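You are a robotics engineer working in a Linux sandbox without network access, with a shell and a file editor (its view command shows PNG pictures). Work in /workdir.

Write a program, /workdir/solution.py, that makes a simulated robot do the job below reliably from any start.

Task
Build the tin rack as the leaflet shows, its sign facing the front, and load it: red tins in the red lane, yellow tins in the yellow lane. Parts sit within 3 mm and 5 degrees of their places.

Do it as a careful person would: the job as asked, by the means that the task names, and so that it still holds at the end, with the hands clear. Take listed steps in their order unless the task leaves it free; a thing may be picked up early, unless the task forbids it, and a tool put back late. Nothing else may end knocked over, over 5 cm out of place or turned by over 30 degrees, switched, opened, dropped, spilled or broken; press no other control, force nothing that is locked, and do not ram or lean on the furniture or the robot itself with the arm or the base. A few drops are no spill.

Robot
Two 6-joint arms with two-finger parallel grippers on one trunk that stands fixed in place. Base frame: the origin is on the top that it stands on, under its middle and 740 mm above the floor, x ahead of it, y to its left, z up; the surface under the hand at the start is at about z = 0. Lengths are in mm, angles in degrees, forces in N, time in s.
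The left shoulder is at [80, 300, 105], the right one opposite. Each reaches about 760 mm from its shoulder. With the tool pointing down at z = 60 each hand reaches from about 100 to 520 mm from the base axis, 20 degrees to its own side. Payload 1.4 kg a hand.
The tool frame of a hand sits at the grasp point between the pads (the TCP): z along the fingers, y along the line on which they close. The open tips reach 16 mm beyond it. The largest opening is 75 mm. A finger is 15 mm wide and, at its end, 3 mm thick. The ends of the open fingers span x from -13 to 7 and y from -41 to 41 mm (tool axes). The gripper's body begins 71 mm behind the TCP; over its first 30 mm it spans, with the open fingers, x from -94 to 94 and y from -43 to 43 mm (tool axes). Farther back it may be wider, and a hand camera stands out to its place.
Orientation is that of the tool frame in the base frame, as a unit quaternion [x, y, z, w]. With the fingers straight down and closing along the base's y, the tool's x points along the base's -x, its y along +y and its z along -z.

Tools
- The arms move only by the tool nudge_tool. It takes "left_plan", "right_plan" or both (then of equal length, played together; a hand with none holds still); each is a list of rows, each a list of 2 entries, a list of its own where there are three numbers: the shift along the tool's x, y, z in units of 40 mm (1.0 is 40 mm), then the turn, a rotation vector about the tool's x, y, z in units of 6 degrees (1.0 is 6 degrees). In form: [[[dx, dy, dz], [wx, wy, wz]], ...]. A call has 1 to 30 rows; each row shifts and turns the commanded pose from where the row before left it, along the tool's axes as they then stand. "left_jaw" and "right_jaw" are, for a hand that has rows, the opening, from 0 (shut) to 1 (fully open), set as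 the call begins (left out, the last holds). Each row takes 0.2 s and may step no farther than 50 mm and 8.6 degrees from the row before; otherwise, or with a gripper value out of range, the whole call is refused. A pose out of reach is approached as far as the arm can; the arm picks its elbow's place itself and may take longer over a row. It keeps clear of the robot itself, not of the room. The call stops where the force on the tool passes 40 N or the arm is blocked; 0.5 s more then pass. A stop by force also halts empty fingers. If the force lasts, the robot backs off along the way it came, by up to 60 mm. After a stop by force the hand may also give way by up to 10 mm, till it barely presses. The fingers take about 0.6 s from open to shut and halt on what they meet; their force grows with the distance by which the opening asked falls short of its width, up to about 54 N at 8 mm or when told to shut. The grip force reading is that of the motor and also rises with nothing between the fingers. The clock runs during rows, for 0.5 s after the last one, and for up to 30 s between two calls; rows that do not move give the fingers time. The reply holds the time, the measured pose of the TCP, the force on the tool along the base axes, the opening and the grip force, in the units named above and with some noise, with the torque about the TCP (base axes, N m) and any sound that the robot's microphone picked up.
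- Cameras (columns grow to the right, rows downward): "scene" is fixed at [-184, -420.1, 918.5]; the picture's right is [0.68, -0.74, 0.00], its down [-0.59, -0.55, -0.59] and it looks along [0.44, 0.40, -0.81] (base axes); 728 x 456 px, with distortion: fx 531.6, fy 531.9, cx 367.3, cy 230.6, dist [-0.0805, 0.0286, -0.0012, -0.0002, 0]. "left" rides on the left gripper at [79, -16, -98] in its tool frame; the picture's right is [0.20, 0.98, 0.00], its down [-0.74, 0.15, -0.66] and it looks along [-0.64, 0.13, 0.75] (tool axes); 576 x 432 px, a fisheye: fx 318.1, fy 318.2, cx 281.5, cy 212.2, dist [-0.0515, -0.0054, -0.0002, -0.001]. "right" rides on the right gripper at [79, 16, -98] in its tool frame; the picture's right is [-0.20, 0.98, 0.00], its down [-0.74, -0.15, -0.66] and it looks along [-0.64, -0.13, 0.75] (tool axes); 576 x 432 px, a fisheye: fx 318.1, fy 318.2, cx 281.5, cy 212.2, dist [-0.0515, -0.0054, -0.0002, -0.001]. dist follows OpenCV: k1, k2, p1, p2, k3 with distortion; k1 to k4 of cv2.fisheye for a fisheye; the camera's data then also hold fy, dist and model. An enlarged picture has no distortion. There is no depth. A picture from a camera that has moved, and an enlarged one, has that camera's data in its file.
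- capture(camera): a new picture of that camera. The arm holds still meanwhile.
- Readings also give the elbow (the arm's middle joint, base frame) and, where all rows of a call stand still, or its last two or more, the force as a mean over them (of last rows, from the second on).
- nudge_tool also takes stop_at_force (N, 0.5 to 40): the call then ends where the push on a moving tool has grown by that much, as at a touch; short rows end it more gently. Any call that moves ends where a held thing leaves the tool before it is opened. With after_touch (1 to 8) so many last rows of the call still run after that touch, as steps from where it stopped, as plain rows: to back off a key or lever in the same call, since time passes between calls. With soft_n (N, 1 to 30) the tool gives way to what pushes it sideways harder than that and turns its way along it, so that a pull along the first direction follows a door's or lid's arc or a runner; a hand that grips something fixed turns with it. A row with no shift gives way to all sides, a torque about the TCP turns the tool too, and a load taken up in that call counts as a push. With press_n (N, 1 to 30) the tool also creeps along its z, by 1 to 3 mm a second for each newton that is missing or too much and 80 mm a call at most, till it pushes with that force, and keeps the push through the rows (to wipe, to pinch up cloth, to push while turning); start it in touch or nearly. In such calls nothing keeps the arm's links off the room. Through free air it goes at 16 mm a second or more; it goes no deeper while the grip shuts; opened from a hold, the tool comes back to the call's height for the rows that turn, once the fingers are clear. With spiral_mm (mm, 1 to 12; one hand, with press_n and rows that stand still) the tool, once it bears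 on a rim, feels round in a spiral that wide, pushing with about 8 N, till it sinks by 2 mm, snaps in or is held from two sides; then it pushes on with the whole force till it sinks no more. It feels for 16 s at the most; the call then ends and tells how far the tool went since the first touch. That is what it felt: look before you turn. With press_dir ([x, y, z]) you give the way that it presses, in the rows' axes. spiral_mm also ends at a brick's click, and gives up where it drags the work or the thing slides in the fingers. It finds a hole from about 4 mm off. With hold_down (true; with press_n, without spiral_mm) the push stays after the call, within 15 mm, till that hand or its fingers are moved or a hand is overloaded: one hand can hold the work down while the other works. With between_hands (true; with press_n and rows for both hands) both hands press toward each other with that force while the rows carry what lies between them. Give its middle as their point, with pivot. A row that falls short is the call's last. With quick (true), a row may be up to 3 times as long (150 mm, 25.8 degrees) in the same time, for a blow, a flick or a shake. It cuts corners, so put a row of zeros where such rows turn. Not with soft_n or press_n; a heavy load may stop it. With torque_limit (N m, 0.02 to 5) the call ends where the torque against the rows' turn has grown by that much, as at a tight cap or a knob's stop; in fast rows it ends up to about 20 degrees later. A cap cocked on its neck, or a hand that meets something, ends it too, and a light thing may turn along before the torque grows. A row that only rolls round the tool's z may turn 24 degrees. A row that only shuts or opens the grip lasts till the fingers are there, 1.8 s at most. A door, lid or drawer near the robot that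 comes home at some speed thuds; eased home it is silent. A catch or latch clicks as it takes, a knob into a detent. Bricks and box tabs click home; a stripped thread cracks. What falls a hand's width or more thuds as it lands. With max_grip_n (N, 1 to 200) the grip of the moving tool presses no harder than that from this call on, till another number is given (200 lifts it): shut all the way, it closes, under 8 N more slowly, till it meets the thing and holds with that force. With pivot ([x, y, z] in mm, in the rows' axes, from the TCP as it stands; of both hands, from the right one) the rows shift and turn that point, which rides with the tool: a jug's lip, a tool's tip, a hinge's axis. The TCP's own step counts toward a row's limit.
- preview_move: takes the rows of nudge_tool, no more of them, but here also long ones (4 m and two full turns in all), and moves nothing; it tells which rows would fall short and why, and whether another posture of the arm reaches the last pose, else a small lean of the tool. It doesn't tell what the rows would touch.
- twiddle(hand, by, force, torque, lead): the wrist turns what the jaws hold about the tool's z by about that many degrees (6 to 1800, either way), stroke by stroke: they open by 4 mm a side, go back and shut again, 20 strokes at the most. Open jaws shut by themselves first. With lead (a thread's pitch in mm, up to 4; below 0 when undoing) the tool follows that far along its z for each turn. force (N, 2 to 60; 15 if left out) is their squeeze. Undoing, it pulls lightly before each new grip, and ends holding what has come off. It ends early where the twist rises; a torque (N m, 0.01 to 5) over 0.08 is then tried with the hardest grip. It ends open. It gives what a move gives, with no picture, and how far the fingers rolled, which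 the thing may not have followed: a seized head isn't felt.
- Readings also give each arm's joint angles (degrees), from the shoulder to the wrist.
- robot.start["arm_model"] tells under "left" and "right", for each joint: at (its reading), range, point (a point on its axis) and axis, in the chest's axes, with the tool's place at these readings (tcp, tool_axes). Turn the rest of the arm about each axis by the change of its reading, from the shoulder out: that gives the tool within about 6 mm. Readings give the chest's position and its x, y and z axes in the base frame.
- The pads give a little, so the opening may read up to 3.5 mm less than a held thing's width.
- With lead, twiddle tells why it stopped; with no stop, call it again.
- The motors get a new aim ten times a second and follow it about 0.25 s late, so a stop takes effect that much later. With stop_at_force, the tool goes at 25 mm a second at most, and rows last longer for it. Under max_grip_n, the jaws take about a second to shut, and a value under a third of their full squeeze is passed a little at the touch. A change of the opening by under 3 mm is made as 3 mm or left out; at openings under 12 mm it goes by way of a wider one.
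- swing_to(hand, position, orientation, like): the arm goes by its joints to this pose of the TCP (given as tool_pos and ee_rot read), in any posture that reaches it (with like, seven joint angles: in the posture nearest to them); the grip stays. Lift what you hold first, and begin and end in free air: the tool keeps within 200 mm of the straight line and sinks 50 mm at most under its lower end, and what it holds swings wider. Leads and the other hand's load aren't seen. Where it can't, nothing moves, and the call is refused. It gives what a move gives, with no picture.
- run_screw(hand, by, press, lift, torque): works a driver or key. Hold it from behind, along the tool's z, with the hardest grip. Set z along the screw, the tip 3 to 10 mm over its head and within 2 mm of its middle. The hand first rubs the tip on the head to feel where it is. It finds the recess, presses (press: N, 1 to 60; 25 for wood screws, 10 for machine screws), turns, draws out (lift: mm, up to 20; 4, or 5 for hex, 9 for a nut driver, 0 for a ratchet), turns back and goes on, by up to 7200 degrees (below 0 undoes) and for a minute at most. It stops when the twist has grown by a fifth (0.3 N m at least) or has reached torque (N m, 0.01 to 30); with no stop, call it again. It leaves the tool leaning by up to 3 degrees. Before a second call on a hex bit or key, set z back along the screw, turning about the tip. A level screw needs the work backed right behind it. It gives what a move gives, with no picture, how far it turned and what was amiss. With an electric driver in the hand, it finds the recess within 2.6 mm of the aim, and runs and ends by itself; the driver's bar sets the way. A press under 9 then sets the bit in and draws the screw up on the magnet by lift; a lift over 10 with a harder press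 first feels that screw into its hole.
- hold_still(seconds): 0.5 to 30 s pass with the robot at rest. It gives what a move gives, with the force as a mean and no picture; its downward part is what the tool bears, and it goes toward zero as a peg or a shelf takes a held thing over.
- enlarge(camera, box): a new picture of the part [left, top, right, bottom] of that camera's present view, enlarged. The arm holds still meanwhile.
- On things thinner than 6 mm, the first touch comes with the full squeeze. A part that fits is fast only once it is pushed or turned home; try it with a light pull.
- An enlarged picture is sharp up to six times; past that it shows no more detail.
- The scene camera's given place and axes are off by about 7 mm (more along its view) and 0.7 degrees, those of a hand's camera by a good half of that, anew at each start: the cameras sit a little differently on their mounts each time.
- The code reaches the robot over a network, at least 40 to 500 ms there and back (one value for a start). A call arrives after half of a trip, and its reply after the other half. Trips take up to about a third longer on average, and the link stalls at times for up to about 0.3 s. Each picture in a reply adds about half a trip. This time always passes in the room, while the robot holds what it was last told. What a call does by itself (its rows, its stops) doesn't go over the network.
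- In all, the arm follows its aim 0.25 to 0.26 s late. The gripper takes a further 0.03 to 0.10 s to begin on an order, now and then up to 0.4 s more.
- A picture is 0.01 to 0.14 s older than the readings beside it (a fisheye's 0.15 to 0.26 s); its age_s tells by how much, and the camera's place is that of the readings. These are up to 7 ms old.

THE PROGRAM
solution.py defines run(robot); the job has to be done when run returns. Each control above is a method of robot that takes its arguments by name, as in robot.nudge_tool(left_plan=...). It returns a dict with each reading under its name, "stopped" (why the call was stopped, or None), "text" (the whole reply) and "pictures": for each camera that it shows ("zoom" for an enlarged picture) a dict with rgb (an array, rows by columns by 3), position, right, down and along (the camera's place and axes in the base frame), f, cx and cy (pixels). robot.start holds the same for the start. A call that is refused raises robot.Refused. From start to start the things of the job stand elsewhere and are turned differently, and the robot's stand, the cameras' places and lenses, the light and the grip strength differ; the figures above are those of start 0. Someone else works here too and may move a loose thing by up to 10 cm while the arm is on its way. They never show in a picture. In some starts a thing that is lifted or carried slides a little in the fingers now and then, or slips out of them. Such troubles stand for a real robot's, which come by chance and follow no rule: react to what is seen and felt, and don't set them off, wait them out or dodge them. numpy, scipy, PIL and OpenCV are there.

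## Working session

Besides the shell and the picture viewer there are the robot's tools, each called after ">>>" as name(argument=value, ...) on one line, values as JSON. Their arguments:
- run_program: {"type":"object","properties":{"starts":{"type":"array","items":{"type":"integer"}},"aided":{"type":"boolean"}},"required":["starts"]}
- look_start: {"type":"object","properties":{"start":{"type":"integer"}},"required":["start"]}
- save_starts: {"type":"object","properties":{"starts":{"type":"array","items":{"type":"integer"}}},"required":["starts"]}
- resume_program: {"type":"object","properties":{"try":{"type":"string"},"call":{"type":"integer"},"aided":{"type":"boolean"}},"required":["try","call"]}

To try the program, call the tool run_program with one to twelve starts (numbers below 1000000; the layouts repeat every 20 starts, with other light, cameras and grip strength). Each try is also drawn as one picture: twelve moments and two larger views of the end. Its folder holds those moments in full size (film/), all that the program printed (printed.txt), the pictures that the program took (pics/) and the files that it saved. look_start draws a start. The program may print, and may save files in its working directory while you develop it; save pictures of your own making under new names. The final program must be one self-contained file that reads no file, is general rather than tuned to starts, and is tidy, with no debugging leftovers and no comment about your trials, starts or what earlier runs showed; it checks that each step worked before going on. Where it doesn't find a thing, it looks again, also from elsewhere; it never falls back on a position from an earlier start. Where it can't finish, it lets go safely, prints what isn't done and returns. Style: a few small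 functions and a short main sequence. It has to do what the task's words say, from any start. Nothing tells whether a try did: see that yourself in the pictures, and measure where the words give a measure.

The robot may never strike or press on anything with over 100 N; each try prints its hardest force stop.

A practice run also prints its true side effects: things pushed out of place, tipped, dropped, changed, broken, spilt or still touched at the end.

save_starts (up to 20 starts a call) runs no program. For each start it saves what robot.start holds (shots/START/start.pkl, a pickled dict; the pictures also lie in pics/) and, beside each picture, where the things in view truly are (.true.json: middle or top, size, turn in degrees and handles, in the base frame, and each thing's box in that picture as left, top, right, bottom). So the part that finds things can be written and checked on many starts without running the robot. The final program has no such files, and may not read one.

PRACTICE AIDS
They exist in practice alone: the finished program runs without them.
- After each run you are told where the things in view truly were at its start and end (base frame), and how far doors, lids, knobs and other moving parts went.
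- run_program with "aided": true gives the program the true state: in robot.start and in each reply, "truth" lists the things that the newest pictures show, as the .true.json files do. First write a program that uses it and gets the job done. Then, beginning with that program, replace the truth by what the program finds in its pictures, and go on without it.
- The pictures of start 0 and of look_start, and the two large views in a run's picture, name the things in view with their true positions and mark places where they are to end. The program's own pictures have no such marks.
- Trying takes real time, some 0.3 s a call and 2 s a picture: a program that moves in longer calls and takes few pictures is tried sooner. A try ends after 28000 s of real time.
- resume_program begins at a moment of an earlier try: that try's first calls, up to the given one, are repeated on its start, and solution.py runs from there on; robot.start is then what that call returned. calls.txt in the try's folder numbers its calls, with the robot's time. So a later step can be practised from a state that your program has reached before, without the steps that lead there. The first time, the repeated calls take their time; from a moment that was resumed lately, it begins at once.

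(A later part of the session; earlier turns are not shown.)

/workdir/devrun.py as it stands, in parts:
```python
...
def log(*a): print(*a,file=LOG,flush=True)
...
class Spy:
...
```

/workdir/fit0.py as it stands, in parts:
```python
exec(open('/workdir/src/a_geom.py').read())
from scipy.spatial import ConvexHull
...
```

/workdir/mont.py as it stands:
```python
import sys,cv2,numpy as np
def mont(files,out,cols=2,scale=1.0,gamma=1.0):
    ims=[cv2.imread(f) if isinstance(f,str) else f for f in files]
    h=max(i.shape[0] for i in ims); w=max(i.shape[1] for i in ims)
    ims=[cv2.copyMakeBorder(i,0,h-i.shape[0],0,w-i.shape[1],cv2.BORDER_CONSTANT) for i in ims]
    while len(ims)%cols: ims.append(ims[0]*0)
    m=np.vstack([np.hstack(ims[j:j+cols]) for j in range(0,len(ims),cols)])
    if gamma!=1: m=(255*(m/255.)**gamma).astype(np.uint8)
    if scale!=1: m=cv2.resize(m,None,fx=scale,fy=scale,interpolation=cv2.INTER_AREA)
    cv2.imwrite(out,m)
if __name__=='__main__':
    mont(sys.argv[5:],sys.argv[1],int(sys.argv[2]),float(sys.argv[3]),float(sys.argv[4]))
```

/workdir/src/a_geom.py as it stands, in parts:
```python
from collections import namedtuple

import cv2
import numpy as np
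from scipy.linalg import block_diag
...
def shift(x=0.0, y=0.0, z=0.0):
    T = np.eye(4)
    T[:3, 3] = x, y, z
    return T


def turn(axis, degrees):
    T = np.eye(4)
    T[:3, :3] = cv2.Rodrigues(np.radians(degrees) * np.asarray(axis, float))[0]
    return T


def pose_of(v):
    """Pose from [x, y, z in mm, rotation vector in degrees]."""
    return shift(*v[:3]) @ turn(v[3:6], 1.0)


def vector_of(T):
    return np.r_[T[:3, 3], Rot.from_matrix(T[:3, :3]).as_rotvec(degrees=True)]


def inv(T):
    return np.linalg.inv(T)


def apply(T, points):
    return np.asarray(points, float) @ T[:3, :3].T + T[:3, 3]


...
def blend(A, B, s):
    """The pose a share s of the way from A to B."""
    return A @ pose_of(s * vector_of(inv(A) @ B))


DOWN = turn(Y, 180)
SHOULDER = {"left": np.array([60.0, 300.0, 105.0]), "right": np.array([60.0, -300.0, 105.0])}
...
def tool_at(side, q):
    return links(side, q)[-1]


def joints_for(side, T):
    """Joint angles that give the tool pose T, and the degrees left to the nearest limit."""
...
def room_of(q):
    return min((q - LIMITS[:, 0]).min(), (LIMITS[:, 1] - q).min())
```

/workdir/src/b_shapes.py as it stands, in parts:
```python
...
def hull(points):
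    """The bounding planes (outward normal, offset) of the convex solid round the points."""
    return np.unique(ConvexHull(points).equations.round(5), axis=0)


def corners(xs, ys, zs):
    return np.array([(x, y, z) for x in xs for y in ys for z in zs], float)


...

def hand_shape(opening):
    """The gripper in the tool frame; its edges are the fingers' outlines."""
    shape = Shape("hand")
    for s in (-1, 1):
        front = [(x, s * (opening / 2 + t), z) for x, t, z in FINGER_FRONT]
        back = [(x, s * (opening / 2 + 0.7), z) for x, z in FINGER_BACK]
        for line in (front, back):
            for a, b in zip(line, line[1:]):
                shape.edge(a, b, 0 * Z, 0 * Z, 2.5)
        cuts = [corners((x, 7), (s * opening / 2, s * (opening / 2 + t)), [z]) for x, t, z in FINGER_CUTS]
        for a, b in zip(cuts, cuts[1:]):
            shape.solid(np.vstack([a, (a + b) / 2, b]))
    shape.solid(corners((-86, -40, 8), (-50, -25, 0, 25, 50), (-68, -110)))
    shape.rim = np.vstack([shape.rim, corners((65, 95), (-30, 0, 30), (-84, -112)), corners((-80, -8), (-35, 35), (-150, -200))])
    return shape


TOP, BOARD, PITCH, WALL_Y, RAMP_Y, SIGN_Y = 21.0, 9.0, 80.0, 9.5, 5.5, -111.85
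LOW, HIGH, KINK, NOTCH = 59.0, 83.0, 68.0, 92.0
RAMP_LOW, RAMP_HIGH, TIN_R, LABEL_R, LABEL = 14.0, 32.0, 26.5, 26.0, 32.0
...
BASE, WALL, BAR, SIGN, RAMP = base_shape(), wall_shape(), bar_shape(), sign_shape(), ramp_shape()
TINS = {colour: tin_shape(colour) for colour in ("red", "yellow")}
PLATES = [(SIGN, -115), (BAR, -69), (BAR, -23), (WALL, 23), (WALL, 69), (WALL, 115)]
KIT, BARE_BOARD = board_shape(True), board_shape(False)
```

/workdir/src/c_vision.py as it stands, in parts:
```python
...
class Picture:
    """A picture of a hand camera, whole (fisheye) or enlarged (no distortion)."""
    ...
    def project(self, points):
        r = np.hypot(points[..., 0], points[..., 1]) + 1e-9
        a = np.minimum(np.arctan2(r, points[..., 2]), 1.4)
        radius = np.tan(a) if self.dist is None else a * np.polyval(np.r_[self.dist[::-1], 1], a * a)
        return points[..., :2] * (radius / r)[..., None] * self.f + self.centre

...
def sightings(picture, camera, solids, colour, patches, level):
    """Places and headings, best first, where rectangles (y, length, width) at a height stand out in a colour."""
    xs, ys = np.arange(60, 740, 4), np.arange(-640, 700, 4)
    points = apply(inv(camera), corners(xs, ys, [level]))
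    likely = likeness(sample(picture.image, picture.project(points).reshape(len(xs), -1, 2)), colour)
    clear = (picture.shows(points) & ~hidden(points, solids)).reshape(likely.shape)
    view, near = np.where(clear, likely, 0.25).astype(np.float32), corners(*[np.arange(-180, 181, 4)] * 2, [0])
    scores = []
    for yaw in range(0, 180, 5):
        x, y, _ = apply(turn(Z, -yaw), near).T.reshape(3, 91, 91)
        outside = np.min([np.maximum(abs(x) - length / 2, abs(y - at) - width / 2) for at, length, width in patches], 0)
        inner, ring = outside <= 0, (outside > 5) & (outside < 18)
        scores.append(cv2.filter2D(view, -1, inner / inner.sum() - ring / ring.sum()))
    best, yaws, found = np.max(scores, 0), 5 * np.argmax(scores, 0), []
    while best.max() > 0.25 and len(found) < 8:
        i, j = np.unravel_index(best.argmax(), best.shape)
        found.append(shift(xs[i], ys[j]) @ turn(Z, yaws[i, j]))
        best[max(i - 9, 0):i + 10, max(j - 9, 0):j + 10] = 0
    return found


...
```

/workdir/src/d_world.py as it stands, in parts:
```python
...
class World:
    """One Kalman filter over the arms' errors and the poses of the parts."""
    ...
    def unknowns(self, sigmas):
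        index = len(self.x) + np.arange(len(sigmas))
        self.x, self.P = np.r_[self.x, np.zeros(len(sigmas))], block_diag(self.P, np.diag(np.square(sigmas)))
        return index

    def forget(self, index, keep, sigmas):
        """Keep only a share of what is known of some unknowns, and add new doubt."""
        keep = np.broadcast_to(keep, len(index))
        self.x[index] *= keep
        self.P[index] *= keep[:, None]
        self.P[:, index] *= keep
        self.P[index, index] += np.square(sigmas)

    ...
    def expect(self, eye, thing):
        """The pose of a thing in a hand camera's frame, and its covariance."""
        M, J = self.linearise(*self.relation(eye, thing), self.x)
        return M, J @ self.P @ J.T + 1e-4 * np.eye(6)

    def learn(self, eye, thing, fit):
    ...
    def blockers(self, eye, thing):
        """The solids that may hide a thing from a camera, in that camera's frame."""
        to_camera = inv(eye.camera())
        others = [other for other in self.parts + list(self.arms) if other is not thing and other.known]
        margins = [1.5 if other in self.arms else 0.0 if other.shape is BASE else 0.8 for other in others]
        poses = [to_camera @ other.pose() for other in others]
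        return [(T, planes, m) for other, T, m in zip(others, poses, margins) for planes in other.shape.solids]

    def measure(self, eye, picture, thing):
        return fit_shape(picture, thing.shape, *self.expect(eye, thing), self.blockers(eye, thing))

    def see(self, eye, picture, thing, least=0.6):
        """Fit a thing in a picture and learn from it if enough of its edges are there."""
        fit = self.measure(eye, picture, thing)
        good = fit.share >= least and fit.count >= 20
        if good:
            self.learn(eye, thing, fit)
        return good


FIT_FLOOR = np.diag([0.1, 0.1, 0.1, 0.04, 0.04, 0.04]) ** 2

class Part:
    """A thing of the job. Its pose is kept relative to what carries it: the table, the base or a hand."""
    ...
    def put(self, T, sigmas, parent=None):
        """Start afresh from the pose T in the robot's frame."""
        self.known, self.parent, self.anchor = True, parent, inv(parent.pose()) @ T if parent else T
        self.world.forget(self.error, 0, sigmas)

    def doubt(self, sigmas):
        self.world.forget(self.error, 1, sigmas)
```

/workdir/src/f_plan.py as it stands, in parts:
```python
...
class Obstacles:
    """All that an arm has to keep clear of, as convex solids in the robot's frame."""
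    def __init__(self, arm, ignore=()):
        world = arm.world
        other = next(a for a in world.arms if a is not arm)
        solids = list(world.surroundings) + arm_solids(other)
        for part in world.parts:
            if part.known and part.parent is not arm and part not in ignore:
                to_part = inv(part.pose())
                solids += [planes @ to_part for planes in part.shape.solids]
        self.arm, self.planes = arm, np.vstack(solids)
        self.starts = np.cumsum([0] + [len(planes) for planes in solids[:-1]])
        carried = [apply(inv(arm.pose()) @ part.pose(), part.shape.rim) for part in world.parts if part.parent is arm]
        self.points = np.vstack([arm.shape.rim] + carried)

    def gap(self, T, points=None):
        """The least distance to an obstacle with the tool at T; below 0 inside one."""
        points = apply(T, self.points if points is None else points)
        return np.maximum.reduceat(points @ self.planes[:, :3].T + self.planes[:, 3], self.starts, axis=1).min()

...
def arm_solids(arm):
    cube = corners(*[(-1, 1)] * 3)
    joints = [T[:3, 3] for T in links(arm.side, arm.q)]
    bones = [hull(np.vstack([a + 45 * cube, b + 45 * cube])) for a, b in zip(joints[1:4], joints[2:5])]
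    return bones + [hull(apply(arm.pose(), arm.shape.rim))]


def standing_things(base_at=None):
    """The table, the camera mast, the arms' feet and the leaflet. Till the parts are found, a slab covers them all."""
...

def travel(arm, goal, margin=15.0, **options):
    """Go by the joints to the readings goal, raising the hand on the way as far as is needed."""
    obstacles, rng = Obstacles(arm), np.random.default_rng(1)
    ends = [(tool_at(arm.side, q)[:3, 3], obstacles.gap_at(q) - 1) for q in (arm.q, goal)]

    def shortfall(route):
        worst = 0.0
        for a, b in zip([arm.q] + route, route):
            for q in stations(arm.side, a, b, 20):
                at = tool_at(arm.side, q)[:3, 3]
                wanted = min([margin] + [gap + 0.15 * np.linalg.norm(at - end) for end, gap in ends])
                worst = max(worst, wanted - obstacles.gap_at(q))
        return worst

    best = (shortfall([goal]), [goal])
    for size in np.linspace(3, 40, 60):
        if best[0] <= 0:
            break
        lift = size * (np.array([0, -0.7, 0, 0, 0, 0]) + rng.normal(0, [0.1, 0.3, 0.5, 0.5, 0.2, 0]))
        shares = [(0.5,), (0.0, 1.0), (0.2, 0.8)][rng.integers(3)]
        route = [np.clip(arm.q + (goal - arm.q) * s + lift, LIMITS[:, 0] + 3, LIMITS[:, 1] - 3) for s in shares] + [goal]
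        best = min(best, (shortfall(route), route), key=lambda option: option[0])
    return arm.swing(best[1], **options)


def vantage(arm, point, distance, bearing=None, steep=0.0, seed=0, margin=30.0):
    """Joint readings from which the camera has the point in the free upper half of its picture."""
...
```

```bash
cd /workdir && python3 - <<'E'
s=open('/workdir/src/c_vision.py').read()
s=s.replace('''        best[max(i - 9, 0):i + 10, max(j - 9, 0):j + 10] = 0
''','''        x, y, _ = abs(apply(inv(found[-1]), corners(xs, ys, [0])).T.reshape(3, *best.shape))
        best[(x < 0.7 * patches[0][1]) & (y < max(0.7 * patches[0][2], 20))] = 0
''')
s=s.replace("len(found) < 8","len(found) < 6")
open('/workdir/src/c_vision.py','w').write(s)

s=open('/workdir/src/d_world.py').read()
a=s.index('    def see(self'); b=s.index('FIT_FLOOR = np')
s=s[:a]+'''    def see(self, eye, picture, thing, least=0.6, doubts=()):
        """Fit a thing in a picture and learn from it. If it isn't where expected, allow each of the doubts in turn."""
        before = self.P.copy()
        for sigmas in (None,) + tuple(doubts):
            if sigmas is not None:
                thing.doubt(sigmas)
            guess, cov = self.expect(eye, thing)
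            fit = self.measure(eye, picture, thing)
            off = vector_of(inv(guess) @ fit.pose)
            if fit.share >= least and fit.count >= 20 and off @ inv(cov + FIT_FLOOR * 9) @ off < 30:
                self.learn(eye, thing, fit)
                return True
            least = max(least, 0.72)
        self.P = before
        return False


'''+s[b:]
open('/workdir/src/d_world.py','w').write(s)

open('/workdir/src/e_arm.py','w').write('''

class Mishap(Exception):
    """A step did not go as planned."""


class Arm:
    """An arm with its gripper and camera. Poses are true ones: the joints' errors are allowed for."""
    known = True

    def __init__(self, world, side):
        self.world, self.side, self.q = world, side, None
        self.offset = world.unknowns([1.5, 1.5, 1.5, 1.5, 1.5, 3.5])
        self.play = world.unknowns(PLAY)
        self.mount_error = world.unknowns([2.5, 2.5, 4.5, 0.3, 0.3, 0.3])
        self.note(world.robot.start)
        self.sent, self.lens = self.q, Picture(world.robot.start["pictures"][side])
        self.mount = inv(tool_at(side, self.q)) @ self.lens.pose

    @property
    def other(self):
        return next(arm for arm in self.world.arms if arm is not self)

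    def note(self, reply):
        T = shift(*reply[self.side + "_tool_pos"])
        T[:3, :3] = Rot.from_quat(reply[self.side + "_ee_rot"]).as_matrix()
        self.moved_to(T)
        self.opening = reply[self.side + "_finger_gap"]
        self.shape = hand_shape(round(self.opening * 2) / 2)

    def moved_to(self, reading):
        q = joints_for(self.side, reading)[0]
        if self.q is not None:
            travel = np.maximum(abs(q - self.q) - 0.1, 0)
            keep = np.exp(-travel / 15)
            self.world.forget(self.play, keep, np.hypot(PLAY * np.sqrt(1 - keep ** 2), 0.5 * np.minimum(travel, PLAY)))
        self.q = q

    def chain(self):
        return np.r_[self.offset, self.play]

    def errors(self, x=None):
        x = self.world.x if x is None else x
        return x[self.offset] + x[self.play]

    def pose(self, x=None):
        return tool_at(self.side, self.q + self.errors(x))

    def camera(self, x=None):
        x = self.world.x if x is None else x
        return self.pose(x) @ self.mount @ pose_of(x[self.mount_error])

    def joints(self, T):
        """The readings at which the tool truly has the pose T."""
        return joints_for(self.side, T)[0] - self.errors()

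    def follow(self, path, opening=None, **options):
        """Run through a list of joint readings, one row each, from those last sent."""
        poses = [tool_at(self.side, q) for q in [self.sent] + list(path)]
        steps = [vector_of(inv(a) @ b) for a, b in zip(poses, poses[1:])]
        rows = [[(v[:3] / 40).tolist(), (v[3:] / 6).tolist()] for v in steps]
        if opening is not None:
            options[self.side + "_jaw"] = opening / 75
        for i in range(0, len(rows), 30):
            reply = self.world.robot.nudge_tool(**{self.side + "_plan": rows[i:i + 30]}, **options)
            for arm in self.world.arms:
                arm.note(reply)
            if reply["stopped"]:
                self.sent = self.q
                raise Mishap(reply["stopped"])
        self.sent = path[-1]

    def swing(self, route, step=30.0, **options):
        """Move by the joints through a list of joint readings."""
        path = [self.sent]
        for q in route:
            path += stations(self.side, path[-1], q, step)
        self.follow(path[1:] + path[-1:], **options)

    def line(self, T, step=15.0, **options):
        """Move the tool straight to the pose T."""
        here = tool_at(self.side, self.sent + self.errors())
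        n = int(np.linalg.norm(T[:3, 3] - here[:3, 3]) / step) + 1
        self.swing([self.joints(blend(here, T, (i + 1) / n)) for i in range(n)], **options)

    def settle(self, T, within=1.0):
        """Trim the tool to the pose T, in free air. A fading shake frees the joints from their friction."""
        for gain in (1.0, 0.8, 0.6, 0.5):
            goal, off = self.joints(T), vector_of(inv(T) @ self.pose())
            if np.linalg.norm(off[:3]) < within and np.linalg.norm(off[3:]) < 0.4 * within:
                break
            self.sent = self.sent + gain * (self.q - self.sent)
            shake = [goal + SHAKE * share for share in (1, 1, -0.8, -0.8, 0.55, 0.55, -0.3, -0.3, 0)]
            self.follow(stations(self.side, self.sent, goal, 20) + shake)

    def jaw(self, opening):
        self.follow([self.sent] * 3, opening)

    def snap(self, points=None):
        """A picture; given points, one enlarged round them."""
        robot = self.world.robot
        if points is None:
            picture = Picture(robot.capture(camera=self.side)["pictures"][self.side])
        else:
            size = np.array(self.lens.image.shape[1::-1])
            uv = np.clip(self.lens.project(apply(inv(self.camera()), points)), 0, size)
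            half = np.clip(np.ptp(uv, axis=0).max() / 2 + 10, 45, 170)
            middle = np.clip((uv.min(0) + uv.max(0)) / 2, half, size - half)
            picture = Picture(robot.enlarge(camera=self.side, box=np.r_[middle - half, middle + half].tolist())["pictures"]["zoom"])
        self.moved_to(picture.pose @ inv(self.mount))
        return picture


PLAY = np.array([0.2, 0.25, 0.25, 0.2, 0.15, 0.2])
SHAKE = np.array([0.7, -0.8, 0.8, 0.7, 0.7, 0.7])


def stations(side, a, b, step):
    """Joint readings from a (left out) to b, no more than step mm and step / 4 degrees apart at the tool."""
    n = 1
    while True:
        path = [a + (b - a) * i / n for i in range(n + 1)]
        poses = [tool_at(side, q) for q in path]
        moves = np.array([vector_of(inv(p) @ q) for p, q in zip(poses, poses[1:])])
        worst = max(np.linalg.norm(moves[:, :3], axis=1).max(), 4 * np.linalg.norm(moves[:, 3:], axis=1).max())
        if worst <= step:
            return path[1:]
        n = int(n * worst / step) + 1
''')
s=open('/workdir/src/a_geom.py').read()
s=s.replace("from collections import namedtuple\n","from collections import namedtuple\nfrom functools import lru_cache\nfrom itertools import product\n")
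open('/workdir/src/a_geom.py','w').write(s)
s=open('/workdir/src/b_shapes.py').read()
s=s.replace("def hand_shape(opening):","@lru_cache(None)\ndef hand_shape(opening):")
open('/workdir/src/b_shapes.py','w').write(s)

s=open('/workdir/src/f_plan.py').read()
s=s.replace('''        other = next(a for a in world.arms if a is not arm)
        solids = list(world.surroundings) + arm_solids(other)''','''        solids = list(world.surroundings) + arm_solids(arm.other)''')
s=s.replace("def travel(arm, goal, margin=15.0, **options):","def travel(arm, goal, margin=25.0, **options):")
s=s.replace("    return arm.swing(best[1], **options)","    arm.swing(best[1], **options)")
open('/workdir/src/f_plan.py','w').write(s)

open('/workdir/src/g_look.py','w').write('''

# ---------------------------------------------------------------- finding things

FROM_ABOVE = {BASE: ([(0, 200, 244)], TOP), KIT: ([(-69, 196, 12), (-23, 196, 12)], 38), RAMP: ([(0, 152, 36)], 24),
              TINS["red"]: ([(0, 64, 52)], 42), TINS["yellow"]: ([(0, 64, 52)], 42)}
ON_TABLE, LYING = (8, 8, 0.2, 0.05, 0.05, 4), (7, 7, 5, 3, 3, 5)


def look_at(arm, point, distance=370.0, bearing=None, steep=15.0):
    for margin in (40, 25):
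        q = vantage(arm, point, distance, bearing, steep, margin=margin)
        if q is not None:
            return travel(arm, q, opening=75)
    raise Mishap("no view of that place")


def own_bearing(arm, point):
    return np.degrees(np.arctan2(*(point - SHOULDER[arm.side])[1::-1]))


def locate(arm, picture, part, guesses, sigmas):
    """Take the best fit from some guesses for the part's pose, if it is a good one."""
    world, best = arm.world, None
    for guess in guesses:
        part.put(guess, sigmas)
        fit = world.measure(arm, picture, part)
        best = max(best or (fit, guess), (fit, guess), key=lambda option: merit(option[0]))
    part.known = best[0].share > 0.68 and best[0].cover > 0.6
    if part.known:
        part.put(best[1], np.multiply(sigmas, (5, 5, 1, 1, 1, 3)))
        world.learn(arm, part, best[0])
    return part.known


def spot(arm, picture, parts):
    """Find in one picture as many as show of some like parts that aren't known yet."""
    world, shape = arm.world, parts[0].shape
    level = {RAMP: 4}.get(shape, 36 if shape in TINS.values() else 0)
    for T in sightings(picture, arm.camera(), world.blockers(arm, None), shape.colour, *FROM_ABOVE[shape]):
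        missing = [part for part in parts if not part.known]
        taken = [part for part in world.parts if part.known and part.shape is shape]
        if missing and all(np.linalg.norm((part.pose() - T)[:2, 3]) > 30 for part in taken):
            middle = shift(y=-np.mean([patch[0] for patch in FROM_ABOVE[shape][0]]), z=level)
            guesses = [T @ inv(middle) @ shift(z=level) @ turn(Z, yaw) @ middle for yaw in (0, 180)]
            locate(arm, picture, missing[0], guesses, LYING if level else ON_TABLE)


def search(arm, groups, places):
    """Look at the places, then again from other sides, till all parts of the groups are found."""
    for swing, place in product((0, 50, -50), places):
        if all(part.known for parts in groups for part in parts):
            return
        point = np.array([*place, 20.0])
        look_at(arm, point, 400, own_bearing(arm, point) + swing)
        picture = arm.snap()
        for parts in groups:
            if not all(part.known for part in parts):
                spot(arm, picture, parts)
    missing = {part.shape.name for parts in groups for part in parts if not part.known}
    if missing:
        raise Mishap("not found: " + ", ".join(sorted(missing)))


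def study(arm, part, swings, distance=340.0):
    """Look at a part from several sides, which also tells the arm's errors."""
    for swing in swings:
        point = part.pose()[:3, 3]
        look_at(arm, point, distance, own_bearing(arm, point) + swing, 28)
        arm.world.see(arm, arm.snap(), part)


def survey(world):
    """Find the base and all the parts."""
    left, right = world.arms
    for arm in world.arms:
        world.see(arm, arm.lens, arm)
        arm.line(arm.pose() @ shift(60, 0, -35), 30)
    base, kit = Part(world, BASE), Part(world, KIT)
    world.base = base
    search(left, [[base]], [(320, 60)])
    study(left, base, (40, -40))
    search(left, [[kit]], [apply(shift(y=290), base.pose()[:3, 3])[:2]])
    study(left, kit, (45,), 380)
    kit.shape, plates = BARE_BOARD, [Part(world, shape) for shape, _ in PLATES]
    for plate, (_, y) in zip(plates, PLATES):
        plate.put(kit.pose() @ shift(0, y, BOARD), (0.7, 0.3, 0.1, 0.3, 0.05, 0.2), kit)
    study(right, base, (0, -40, 40))
    ramps, reds, yellows = ([Part(world, shape) for _ in range(n)] for shape, n in ((RAMP, 2), (TINS["red"], 3), (TINS["yellow"], 3)))
    search(right, [reds, yellows, ramps], [(330, -200), (300, -380), (500, -330), (220, -150)])
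    basket = apply(kit.pose(), corners((-200, 200), (165, 450), (0, 100)))
    world.surroundings = standing_things(base.pose()[:3, 3]) + [hull(basket)]
    return ramps, plates[3:], plates[1:3], plates[0], reds, yellows
''')

open('/workdir/src/h_grip.py','w').write('''

# ---------------------------------------------------------------- taking and placing

Handling = namedtuple("Handling", "offsets tips entry twins")
UPRIGHT, TURNED = [np.eye(4)], [np.eye(4), turn(Z, 180)]
ROLLED = [turn(Z, yaw) @ turn(X, roll) for yaw in (0, 180) for roll in range(-30, 31, 10)]
HANDLING = {WALL: Handling((5, -10, 20), (25,), 8, UPRIGHT), RAMP: Handling((10, 25), (6,), 5, UPRIGHT),
            BAR: Handling((-36, -26, -16, 16, 26, 36), (15,), 28, TURNED),
            SIGN: Handling((-36, -26, -16, 16, 26, 36), (15,), 8, UPRIGHT),
            **{tin: Handling((0, -6, 6, -12, 12), (-17,), 50, ROLLED) for tin in TINS.values()}}
SLID, MOVED = ((5, 0, 10, 0, 4, 0), (10, 0, 15, 0, 20, 0)), ((6, 6, 3, 3, 3, 5),)
Grip = namedtuple("Grip", "twin tool seat")


def ease_of(arm, obstacles, T, points, rise):
    """From 0 (just possible) to 1, how well the tool can be at T, come in along its fingers and lift."""
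    room = min(room_of(arm.joints(U)) for U in (T, T @ shift(z=-60), shift(z=rise) @ T))
    if room < 2:
        return room - 2
    return min((room - 2) / 10, (min(obstacles.gap(T @ shift(z=-back), points) for back in (0, 20)) - 0.5) / 4, 1)


def choose_grip(arm, part, seats):
    """The grip that suits both where the part is and one of its seats: (pose, cost) each."""
    how, obstacles, options = HANDLING[part.shape], Obstacles(arm), []
    at_seat = Obstacles(arm, [part])
    wide, narrow = (hand_shape(part.shape.thickness + more).rim for more in (18, 5))
    for x, tips, tilt, side in product(how.offsets, how.tips, range(-50, 51, 5), (0, 180)):
        height = tips + 16 * np.cos(np.radians(tilt)) + (0 if tips < 0 else 7 * abs(np.sin(np.radians(tilt))))
        tool = shift(x, 0, height) @ turn(Z, side) @ DOWN @ turn(Y, tilt)
        ease, i = max((ease_of(arm, obstacles, part.pose() @ twin @ tool, wide, 50) - abs(twin[1, 2]) / 2, i)
                      for i, twin in enumerate(how.twins))
        if ease > -0.3:
            there, j = max((ease_of(arm, at_seat, seat @ tool, narrow, how.entry + 30) - cost, j) for j, (seat, cost) in enumerate(seats))
            merit = min(ease, there) + 0.2 * (ease + there) - abs(tilt) / 100 - abs(x - how.offsets[0] * (part.shape.thickness > 6)) / 100
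            options.append((merit, min(ease, there), Grip(how.twins[i], tool, j)))
    best = max(options, key=lambda option: option[0], default=(0, -1, None))
    log("grip", part.shape.name, best[:2], best[2] and (vector_of(best[2].tool)[:3], best[2].tool[:3, 2], best[2].twin[1, :3], best[2].seat))
    return best[2] if best[1] > -0.1 else None


def holds(arm, part):
    return abs(arm.opening + 1 - part.shape.thickness) < 2.2 and arm.opening > 0.8


def pick(arm, part, grip):
    """Take the part, looking on the way in that it is still there, and lift it clear."""
    world = arm.world
    part.anchor, part.known = part.anchor @ pose_of(world.x[part.error]) @ grip.twin @ inv(pose_of(world.x[part.error])), True
    goal = lambda back: part.pose() @ grip.tool @ shift(z=-back)
    travel(arm, arm.joints(goal(60)), opening=min(part.shape.thickness + 22, 73))
    for back in (22, 0):
        if not world.see(arm, arm.snap(), part, doubts=MOVED):
            part.known = False
            raise Mishap(f"the {part.shape.name} is not where it was")
        arm.line(goal(back))
        arm.settle(goal(back), 2.0)
    arm.jaw(0)
    if not holds(arm, part):
        raise Mishap(f"the fingers missed the {part.shape.name}")
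    off = vector_of(inv(goal(0)) @ arm.pose()) * (1, 0, 1, 0, 1, 0)
    part.put(arm.pose() @ inv(grip.tool @ pose_of(off)), (2, 1, 2, 0.7, 1.5, 0.7), arm)
    arm.line(shift(z=50) @ arm.pose(), 10)


def watch(arm):
    """Bring the free hand's camera to where it overlooks the rack."""
    point = apply(arm.world.base.pose(), (0, 0, 45))
    if np.linalg.norm(apply(inv(arm.camera()), point) - getattr(arm, "watching", 0)) > 20:
        look_at(arm, point, 390, own_bearing(arm, point), 48)
        arm.watching = apply(inv(arm.camera()), point)


def check_held(arm, part):
    """Measure the held part and the rack together, with both hands' cameras."""
    world, base = arm.world, arm.world.base
    if not holds(arm, part):
        raise Mishap(f"the {part.shape.name} slipped out")
    part.doubt((1, 0, 1, 0, 0.7, 0))
    picture = arm.other.snap(np.vstack([apply(thing.pose(), thing.shape.rim) for thing in (base, part)]))
    if not world.see(arm.other, picture, base, doubts=((3, 3, 0, 0, 0, 2),)):
        raise Mishap("the base is not where it was")
    seen = world.see(arm.other, picture, part, doubts=SLID)
    picture = arm.snap()
    world.see(arm, picture, base, 0.75)
    if not world.see(arm, picture, part, doubts=() if seen else SLID) and not seen:
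        raise Mishap(f"the {part.shape.name} in the hand can't be made out")


def misfit(part, seat):
    """How far any point of the part is from where it belongs: across, and upward."""
    off = apply(inv(seat) @ part.pose(), part.shape.rim) - part.shape.rim
    off = off @ seat[:3, :3].T
    return np.linalg.norm(off[:, :2], axis=1).max(), off[:, 2].max()


def feel_in(arm, part, seat, entry):
    """Lower the part, one end first, swaying a little so that it drops in where it fits."""
    tool, end, path = inv(part.pose()) @ arm.pose(), shift(x=part.shape.rim[:, 0].max() - 20), []
    for k in range(1, 30):
        height = np.interp(k, (0, 14, 26), (entry + 4, entry - 4, -2.5))
        sway, dip = np.interp(k, (0, 3, 22, 27), (0, 1, 1, 0)), np.interp(k, (0, 12, 22), (1.5, 1.5, 0))
        wobble = sway * np.array([1.5 * np.sin(0.7 * k), 2.5 * np.sin(1.05 * k), 0, 0, 0, 0.6 * np.sin(0.5 * k)])
        path.append(arm.joints(shift(z=height) @ seat @ end @ pose_of(wobble) @ turn(Y, dip) @ inv(end) @ tool))
    arm.swing(path)


def place(arm, part, seat):
    """Carry the held part to its seat, given in the base's frame, work it in and let go."""
    world, entry = arm.world, HANDLING[part.shape].entry
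    over = lambda height: shift(z=height) @ world.base.pose() @ seat @ inv(part.pose()) @ arm.pose()
    travel(arm, arm.joints(over(entry + 35)), 35)
    check_held(arm, part)
    for attempt in range(5):
        arm.line(over(entry + 7))
        arm.settle(over(entry + 7))
        check_held(arm, part)
        arm.settle(over(entry + 6), 0.8)
        log("entry", vector_of(inv(world.base.pose() @ seat) @ part.pose()))
        feel_in(arm, part, world.base.pose() @ seat, entry)
        log("felt", vector_of(inv(world.base.pose() @ seat) @ part.pose()))
        world.base.doubt((0.5, 0.5, 0, 0, 0, 0.2))
        check_held(arm, part)
        across, up = misfit(part, world.base.pose() @ seat)
        log("seen", vector_of(inv(world.base.pose() @ seat) @ part.pose()), across, up)
        if up < min(0.6 * entry, 8):
            break
    else:
        raise Mishap(f"the {part.shape.name} doesn't go in")
    arm.jaw(part.shape.thickness + (7 if part.shape.thickness > 50 else 10))
    part.put(world.base.pose() @ seat, (1, 1, 1, 1, 1, 0.5), world.base)
    arm.line(arm.pose() @ shift(z=-55))
''')

open('/workdir/src/i_job.py','w').write('''

# ---------------------------------------------------------------- the job

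ALONG = turn(Z, 90)
SLOPE = (RAMP_HIGH - RAMP_LOW) / 152


def tin_seat(x, y):
    return shift(x, y, 16 + (RAMP_LOW + RAMP_HIGH) / 2 + SLOPE * (y - RAMP_Y) + TIN_R * np.hypot(1, SLOPE))


def queue_y(k):
    return WALL_Y - NOTCH + 3 + TIN_R + k * 2 * TIN_R / np.hypot(1, SLOPE)


def fit_part(arm, part, seats, home=None):
    world = arm.world
    grip = choose_grip(arm, part, [(world.base.pose() @ seat, cost) for seat, cost in seats])
    if grip is None:
        log("NO GRIP"); return
    pick(arm, part, grip)
    watch(arm.other)
    place(arm, part, seats[grip.seat][0])
    if home is not None:
        part.put(world.base.pose() @ home, (1.5, 2, 1, 0.1, 1, 1), world.base)
    home = part.pose()
    picture = arm.other.snap(np.vstack([apply(thing.pose(), thing.shape.rim) for thing in (world.base, part)]))
    world.see(arm.other, picture, world.base)
    log("final", world.see(arm.other, picture, part, doubts=MOVED), vector_of(inv(home) @ part.pose()))


def run(robot):
    robot = Spy(robot)
    world = World(robot)
    left, right = world.arms
    ramps, walls, bars, sign, reds, yellows = survey(world)
    for p in world.parts: log(p.shape.name, vector_of(p.pose()))
    for ramp, x in zip(ramps, (-40, 40)):
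        fit_part(right, ramp, [(shift(x, RAMP_Y, 16) @ ALONG, 0)])
    watch(right)
    for wall, x in zip(walls, (-80, 0, 80)):
        fit_part(left, wall, [(shift(x, WALL_Y, 13) @ ALONG, 0)])
    for bar, (y, z) in zip(bars[::-1], ((WALL_Y + NOTCH, 13 + HIGH - 28), (WALL_Y - NOTCH, 13 + LOW - 28))):
        fit_part(left, bar, [(shift(0, y, z), 0)])
    fit_part(left, sign, [(shift(0, SIGN_Y, 13), 0)])
    watch(left)
    for tins, x in ((reds, -40), (yellows, 40)):
        for k, tin in enumerate(tins):
            seats = [(tin_seat(x, queue_y(k) + spare) @ turn(X, roll), spare / 150 + abs(roll) / 150)
                     for spare in (10, 14, 22, 32) for roll in range(-30, 31, 10) if queue_y(k) + spare < 68]
            fit_part(right, tin, seats, tin_seat(x, queue_y(k)))
''')
E
python3 build.py devrun.py
```

```text
(no output)
```

>>> run_program(starts=[0])

```text
start 0: the program crashed; ended at 198 s after 110 calls; force stops 0; side effects: rack ramp0 is still touched; picture: runs/015_start0/film.png
truly, at the start (base frame, mm): tin rack base middle [318.0, 66.0, 11.0], turned -94.0 degrees; lane wall middle [310.0, 468.0, 51.0], turned -99.0 degrees; lane wall middle [303.0, 423.0, 51.0], turned -99.0 degrees; lane wall middle [296.0, 377.0, 51.0], turned -99.0 degrees; cross bar middle [289.0, 332.0, 27.0], turned -9.0 degrees; cross bar middle [282.0, 286.0, 27.0], turned -9.0 degrees; lane ramp middle [279.0, -310.0, 25.0], turned 80.0 degrees; lane ramp middle [317.0, -409.0, 25.0], turned 47.0 degrees; tomato paste tin middle [255.0, -119.0, 36.0], turned -101.0 degrees; tomato paste tin middle [341.0, -137.0, 36.0], turned -101.0 degrees; tomato paste tin middle [428.0, -155.0, 36.0], turned -101.0 degrees; chilli paste tin middle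 [235.0, -217.0, 36.0], turned -101.0 degrees; chilli paste tin middle [321.0, -235.0, 36.0], turned -101.0 degrees; chilli paste tin middle [407.0, -253.0, 36.0], turned -101.0 degrees; rack sign middle [275.0, 241.0, 27.0], turned -9.0 degrees; tin board middle [318.0, -248.0, 9.0], turned -102.0 degrees
truly, at the end (base frame, mm): tin rack base middle [318.0, 66.0, 11.0], turned -94.0 degrees; lane wall middle [310.0, 468.0, 51.0], turned -99.0 degrees; lane wall middle [303.0, 423.0, 51.0], turned -99.0 degrees; lane wall middle [296.0, 377.0, 51.0], turned -99.0 degrees; cross bar middle [289.0, 332.0, 27.0], turned -9.0 degrees; cross bar middle [282.0, 286.0, 27.0], turned -9.0 degrees; lane ramp middle [342.0, 105.0, 36.0], turned -93.0 degrees; lane ramp middle [317.0, -409.0, 25.0], turned 47.0 degrees; tomato paste tin middle [255.0, -119.0, 36.0], turned -107.0 degrees; tomato paste tin middle [341.0, -137.0, 36.0], turned -66.0 degrees; tomato paste tin middle [428.0, -155.0, 36.0], turned -113.0 degrees; chilli paste tin middle [235.0, -216.0, 36.0], turned -115.0 degrees; chilli paste tin middle [321.0, -235.0, 36.0], turned -148.0 degrees; chilli paste tin middle [407.0, -253.0, 36.0], turned 169.0 degrees; rack sign middle [275.0, 241.0, 27.0], turned -9.0 degrees; plywood parts board middle [292.0, 354.0, 15.0], turned -99.0 degrees
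Traceback (most recent call last):
  File "solution.py", line 1032, in run
    fit_part(right, ramp, [(shift(x, RAMP_Y, 16) @ ALONG, 0)])
    ~~~~~~~~^^^^^^^^^^^^^^^^^^^^^^^^^^^^^^^^^^^^^^^^^^^^^^^^^^
  File "solution.py", line 1016, in fit_part
    place(arm, part, seats[grip.seat][0])
    ~~~~~^^^^^^^^^^^^^^^^^^^^^^^^^^^^^^^^
  File "solution.py", line 989, in place
    raise Mishap(f"the {part.shape.name} doesn't go in")
<run_path>.Mishap: the ramp doesn't go in
```

```bash
cd /workdir && cat > lg.sh <<'E'
#!/bin/bash
# lg.sh RUNPREFIX FROM TO : compact log
D=$(ls -d /workdir/runs/$1* | tail -1)
sed -n "${2:-1},${3:-\$}p" $D/log.txt | grep -v "^#.* g [0-9.]* *$" | sed 's/ s \[.*//; s/  */ /g; s/np.float64//g; s/array//g' | cut -c1-${4:-200}
E
chmod +x lg.sh; ./lg.sh 015
```

```text
 o001 l hand 0.93/74 d [-3.12 4.74 3.39 -0.31 0.03 0.05]
 o002 r hand 1.00/74 d [-0.25 1.33 4.25 -0.05 0.2 -0.05]
 o003 l base 0.76/755 d [ 1.26 -9.59 2.52 0.26 2.06 -2.15]
 o003 l base 0.99/761 d [-1.57 1.18 2.62 -0.27 -1.9 -2.13]
 o004 l base 0.99/782 d [-2.69 2.37 0.22 -0.3 0.49 -0.23]
 o005 l base 0.97/793 d [-0. 0.96 0.05 0.04 0.33 -0.06]
 o006 l parts board 0.51/912 d [-2.49 0.55 2.63 0.12 0.13 2.13]
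 o006 l parts board 0.89/914 d [-0.88 -0.24 2.32 0.49 -0.01 2.1 ]
 o007 l parts board 0.93/994 d [-1.76 1.09 -0.95 0.33 0.41 0.08]
 o008 r base 1.00/697 d [-3.47 -4.17 1.31 2.11 -0.08 4.3 ]
 o009 r base 0.99/751 d [-1.19 2.31 3.35 0.11 0.19 -0.06]
 o010 r base 1.00/767 d [-0.01 3.27 1.36 0.75 -0.17 -0.01]
 o011 r red tin 0.88/73 d [-11.75 0.06 -0.42 -0.12 5.3 -0.74]
 o011 r red tin 0.89/73 d [12. -0.05 -0.15 0.15 -5.41 -0.9 ]
 o011 r red tin 0.85/72 d [-7.84 -2.36 -1.88 0.33 4.05 -6.74]
 o011 r red tin 0.85/72 d [ 7.91 2.26 -1.73 -0.31 -3.89 -6.79]
 o011 r red tin 0.83/71 d [-8.59 -1.72 -0.64 0.48 3.37 -8.51]
 o011 r red tin 0.80/71 d [ 8.39 1.91 -0.85 -0.46 -3.18 -8.38]
 o011 r yellow tin 0.84/75 d [-4.18 -2.39 -0.19 0.41 2.49 -2.66]
 o011 r yellow tin 0.86/76 d [ 4.58 2.64 -0.87 -0.47 -3.26 -3.1 ]
 o011 r yellow tin 0.92/66 d [-1.06 0.93 3.79 0.02 -1.14 3.06]
 o011 r yellow tin 0.96/67 d [ 1.01 -0.93 3.71 0. 1.25 3.15]
 o011 r yellow tin 0.79/56 d [-3.56 -4.51 -4.57 -0.02 2.97 7.82]
 o011 r yellow tin 0.79/56 d [ 3.75 4.27 -4.32 0.02 -2.61 7.73]
 o011 r ramp 1.00/109 d [-4.09 -0.19 2.92 -2.72 2.52 0.37]
 o011 r ramp 0.91/105 d [1.7 0.19 5.29 2.14 2.41 0.39]
 o011 r ramp 0.38/197 d [ -9. -16.19 3.19 -0.2 -1.14 5.93]
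 o011 r ramp 0.39/164 d [ 9.42 16.73 2.79 -0.02 0.64 5.41]
 o011 r ramp 0.40/209 d [-1.41 -7.58 10.97 -0.39 -0.73 -3.86]
 o011 r ramp 0.47/164 d [-2.93 3.44 13.92 -0.02 1.26 -3.29]
 o012 r ramp 0.93/206 d [-0.18 1.62 8.92 0.2 0.74 1.89]
 o012 r ramp 0.79/154 d [ 0.33 2.87 -4.8 1.75 5.94 0.15]
base [324.64 65.96 -0.03 -0.04 -0.02 -94.16]
parts board [297.76 355.73 0.04 0.03 0.02 -8.18]
sign [281.4 241.9 8.98 0.03 0.02 -8.18]
cross bar [287.95 287.43 9.01 0.03 0.02 -8.18]
cross bar [294.49 332.96 9.03 0.03 0.02 -8.18]
wall [301.04 378.49 9.05 0.03 0.02 -8.18]
wall [307.58 424.03 9.07 0.03 0.02 -8.18]
wall [314.13 469.56 9.1 0.03 0.02 -8.18]
ramp [ 287.35 -309.1 6.25 -4.12 -3.51 170.24]
ramp [ 317.77 -413.7 11.53 -0.64 0.68 136.83]
red tin [ 261.89 -119.9 37.08 -4.37 -3.86 -101.14]
red tin [ 349.35 -136.51 35.04 -2.54 3.39 77.87]
red tin [ 435.9 -154.06 35.98 -2.2 3.22 75.91]
yellow tin [ 329.22 -233.54 34.47 -3.26 -2.05 -103.27]
yellow tin [ 242.31 -213.27 38.78 1.08 0.88 -101.91]
yellow tin [ 418.15 -253.4 30.89 -2.14 -1.54 -107.01]
grip ramp ((-0.037983289379962454), (0.06043247032580581)) (([10. , 0. , 23.43]), ([ 0.34, -0. , -0.94]), ([0., 1., 0.]), 0)
 o013 r ramp 0.73/128 d [-0.64 4.06 2.9 1.52 -1.91 0.05]
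 o014 r ramp 0.73/128 d [ 0.88 -0.82 -0.28 0.13 -0.8 0.21]
 o015 l base 0.95/463 d [ 1.41 0.8 1.18 -0.02 -0.19 0.07]
 o015 l ramp 0.24/58 d [ 0.48 1.14 0.74 0.35 -0.16 -0.34]
 o015 l ramp 0.38/45 d [ 5.42 1.46 6.67 0.57 1.44 -0.39]
 o015 l ramp 0.60/48 d [ -3.88 -3.4 38.91 -0.23 -18.42 0.03]
 o016 r base 0.99/407 d [-4.3 -2.67 6.62 0.31 0.36 0.35]
 o016 r ramp 0.78/83 d [ 0.19 -0.47 -2.99 0.22 2.06 -0.64]
 o017 l base 0.95/437 d [-0.03 0.05 0.02 -0.01 0.01 0.01]
 o017 l ramp 0.25/53 d [-0.42 -0.12 -0.37 -0.02 -0.07 0.01]
 o017 l ramp 0.32/53 d [ 2.54 1.21 -3.16 0.27 -1.08 0. ]
 o017 l ramp 0.40/52 d [-4.1 -0.05 -6.56 -0.01 7.74 -0.01]
 o018 r base 1.00/376 d [ 0.01 0.01 1. -0.02 -0.05 -0.08]
 o018 r ramp 0.65/83 d [-0.24 0.03 -0.03 0.01 0.1 -0.02]
entry [-6.36 -1.96 10.35 -0.53 0.77 0.91]
felt [-6.05 1.71 7.38 0.97 0.61 1.09]
 o019 l base 0.95/421 d [-0.28 -0.14 -0.03 -0. 0.01 0.01]
 o019 l ramp 0.30/46 d [ 1.13 1.06 2.36 0.36 0.23 -0.01]
 o019 l ramp 0.33/46 d [ 0.33 0.13 1.99 0.07 1.36 -0. ]
 o019 l ramp 0.49/45 d [ -1.03 0.32 -11.56 0.08 6.9 -0.01]
 o020 r base 1.00/391 d [ 0.25 0.29 0.92 0.06 0.01 -0.18]
 o020 r ramp 0.73/81 d [-2.12 -0.12 1.23 -0.06 1.26 0.06]
seen [-8.34 1.86 7.44 0.79 1.89 1.33] 9.508813293475896 10.186775766686615
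 o021 l base 0.95/455 d [-0.08 0.04 -0.02 -0.01 0. 0.02]
 o021 l ramp 0.12/50 d [-0.95 -0.26 -0.85 -0.05 -0.41 -0.01]
 o021 l ramp 0.40/35 d [ -3.63 0.06 -15.85 0.03 -4.25 -0.01]
 o021 l ramp 0.58/31 d [ 0.31 0.06 -9.18 0.07 -13.09 0.01]
 o022 r base 0.98/396 d [ 0.29 0.96 0.24 0.19 -0.04 -0.15]
 o022 r ramp 0.74/81 d [-0.4 -0. -0.2 -0. -0.05 -0. ]
entry [-2.02 0.33 8.23 -0.26 0.08 0.28]
felt [-1.27 -0.34 4.69 0.18 -0.01 0.6 ]
 o023 l base 0.94/431 d [-0.14 0.07 0.06 0.03 0.02 0.04]
 o023 l ramp 0.41/29 d [-3.75 -1.82 -5.38 -0.52 -1.28 -0.05]
 o023 l ramp 0.29/28 d [-0.37 -0.02 -1.03 0.01 -0.3 -0. ]
 o023 l ramp 0.47/45 d [ -8.21 -0.17 -14.57 -0.04 13.04 -0.02]
 o024 r base 1.00/370 d [ 0.24 -0.36 0.11 -0.08 -0.02 -0.05]
 o024 r ramp 0.77/81 d [-0.22 0. -0.17 -0.02 -0.09 -0.01]
seen [-0.79 0.07 3.97 0.24 -0.26 0.63] 1.365241379766193 4.390696356064987
 o025 l base 0.95/440 d [ 0.01 0.01 -0.01 -0.01 0. 0.01]
 o025 l ramp 0.25/51 d [-1.1 -0.59 -1.28 -0.08 -0.34 -0.02]
 o025 l ramp 0.37/35 d [-3.42 -0.21 -8.34 0.02 -2.49 -0.01]
 o025 l ramp 0.56/27 d [ 3.73 0.35 -8. 0.15 -9.59 0. ]
 o026 r base 0.98/384 d [-1.03 -0.27 1.11 -0.11 0.14 0.13]
 o026 r ramp 0.78/81 d [ 0.01 0. 0.01 -0. 0.01 0. ]
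entry [-4.6 -1.16 10.9 -0.29 0.54 0.51]
felt [-4.39 2.03 6.15 0.67 0.74 0.94]
 o027 l base 0.97/421 d [-0.1 0.12 -0.04 0.01 0.02 0.02]
 o027 l ramp 0.32/47 d [1.03 0.62 1.22 0.16 0.29 0. ]
 o027 l ramp 0.45/29 d [-2.03 -0.08 -5.44 0.02 -1.57 -0. ]
 o027 l ramp 0.58/26 d [ 3.5 0.26 -5.85 0.09 -6.35 0. ]
 o028 r base 1.00/390 d [ 0.29 -0.02 -0.1 0.01 -0.05 -0.15]
 o028 r ramp 0.73/81 d [-0.07 -0. -0.01 0. -0.06 -0.01]
seen [-4.49 3. 5.92 0.82 0.62 1.17] 6.649523476115903 6.980875930865308
 o029 l base 0.96/450 d [-0.04 0.04 -0.04 -0.02 -0. 0.03]
 o029 l ramp 0.23/56 d [-3.48 -1.78 -3.69 -0.35 -1.08 -0.01]
 o029 l ramp 0.37/35 d [ -4.96 -0.32 -11.45 -0.03 -3.44 0. ]
 o029 l ramp 0.45/31 d [ 0.9 0.12 -7.53 0.09 -12.09 0.01]
 o030 r base 0.98/394 d [ 0.88 0.94 0.12 0.14 -0.12 -0.1 ]
 o030 r ramp 0.78/81 d [-0.19 0.01 -0.15 0.01 -0.04 -0.01]
entry [-3.34 -0.6 9.69 -0.66 0.31 0.81]
felt [-5.59 -1.05 7.07 -0.2 0.69 1.47]
 o031 l base 0.95/426 d [-0.06 0.03 -0.04 0. 0.01 0.03]
 o031 l ramp 0.28/46 d [ 1.03 1.01 2.13 0.32 0.17 -0. ]
 o031 l ramp 0.39/31 d [-1.89 -0.12 -5.03 0.01 -1.43 -0.01]
 o031 l ramp 0.45/29 d [-2.25 -0. -2.86 0.07 -7.26 -0. ]
 o032 r base 1.00/369 d [-0.96 -0.76 0.64 -0.14 0.16 0.06]
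 o032 r ramp 0.77/82 d [-0.18 -0.01 -0.19 -0.01 -0.06 0. ]
seen [-5. -1.62 5.8 -0.32 0.49 1.37] 6.386781104990634 6.543427390067398
 o033 l base 0.95/451 d [-0.02 0.11 -0.03 -0. 0.01 0.01]
 o033 l ramp 0.23/56 d [-2.61 -1.68 -3.47 -0.38 -0.73 -0.01]
 o033 l ramp 0.42/33 d [ -1.76 0.3 -14. 0.09 -3.52 -0.01]
 o033 l ramp 0.55/31 d [ 1.66 0.29 -8.52 0.12 -10.68 0.01]
 o034 r base 0.98/393 d [ 0.02 0.34 0.41 0.07 -0.01 -0.03]
 o034 r ramp 0.77/82 d [ 0.15 0.01 0.11 -0. 0.08 -0. ]
entry [-4.73 -2.15 6.96 -0.87 0.59 0.69]
felt [-2.88 -0.02 4.83 0.18 -0.41 1.14]
 o035 l base 0.94/426 d [-0.04 0.1 0.03 0.02 0.01 0.03]
 o035 l ramp 0.44/27 d [-2.77 -1.88 -4.66 -0.54 -0.74 0.01]
 o035 l ramp 0.29/28 d [-0.2 -0.01 -0.56 0.01 -0.16 -0. ]
 o035 l ramp 0.43/46 d [-4.74 -0.04 -7.34 0.01 7.31 -0.01]
 o036 r base 0.99/379 d [-0.25 -0.67 0.54 -0.07 0.06 -0. ]
 o036 r ramp 0.77/82 d [-0.17 -0.01 -0.11 -0.01 -0.1 -0. ]
seen [-2.19 0.12 3.45 0.2 -0.7 1.21] 3.3718590337294323 4.4413624051088005
```

```bash
cd /workdir && D=runs/015_start0 && grep "^#" $D/log.txt | sed -n 22,45p | cut -c1-100; python3 mont.py v/a.png 2 0.9 1 $D/o013.jpg $D/o014.jpg $D/o017.jpg $D/o018.jpg
```

```text
#34 73s r 3 {'right_jaw': 0.0} p [ 283.4 -309.2   37.2] f [ 0. -1. 13.] g 33.5  
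#35 76s r 7  p [ 276.4 -307.7   67.6] f [ 0. -1. -2.] g 33.5  
#36 78s l 9 {'left_jaw': 1.0} p [172.6 181.8 240. ] f [1. 0. 1.] g 74.9  
#37 86s r 30  p [380.1  60.5 160.9] f [ 0. -0. -0.] g 33.1  
#38 88s r 5  p [327.3 114.9  72.9] f [ 0. -0.  1.] g 33.1  
#41 92s r 3  p [328.  116.8  68.1] f [1. 2. 2.] g 33.1  
#42 93s r 10  p [328.  116.7  68. ] f [1. 2. 2.] g 33.1  
#43 94s r 10  p [327.6 117.2  67.6] f [1. 1. 2.] g 33.1  
#44 95s r 10  p [328.8 118.4  66.6] f [1. 2. 1.] g 33.1  
#45 96s r 10  p [330.  118.7  65.4] f [0. 2. 1.] g 33.1  
#48 99s r 10  p [329.9 118.3  64.5] f [ 2.  3. -0.] g 33.1  
#49 101s r 10  p [326.6 116.2  64.6] f [-1. -1. -2.] g 33.1  
#50 102s r 10  p [327.1 116.8  67. ] f [-0. -2. -1.] g 33.1  
#51 103s r 10  p [327.  117.5  67.8] f [ 0.  0. -1.] g 33.1  
#52 110s r 30  p [327.4 120.5  64.7] f [0. 1. 0.] g 33.1  
#55 113s r 2  p [328.2 116.5  65.8] f [-0. -1. -2.] g 33.1  
#56 114s r 10  p [333.8 120.5  77. ] f [ 1.  2. -0.] g 33.1  
#57 116s r 10  p [334.3 119.9  75.7] f [-1. -2. -0.] g 33.1  
#58 117s r 10  p [334.6 119.4  75.2] f [-0. -1. -0.] g 33.1  
#59 118s r 10  p [334.6 119.4  75.1] f [-1. -0. -1.] g 33.1  
#62 121s r 10  p [335.1 117.6  66.3] f [ 0. -1. -1.] g 33.1  
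#63 122s r 10  p [335.3 117.6  66.6] f [ 1.  2. -0.] g 33.1  
#64 123s r 10  p [334.8 118.3  65.5] f [0. 1. 0.] g 33.1  
#65 125s r 10  p [333.9 118.9  65.4] f [-0.  1.  0.] g 33.1  
```

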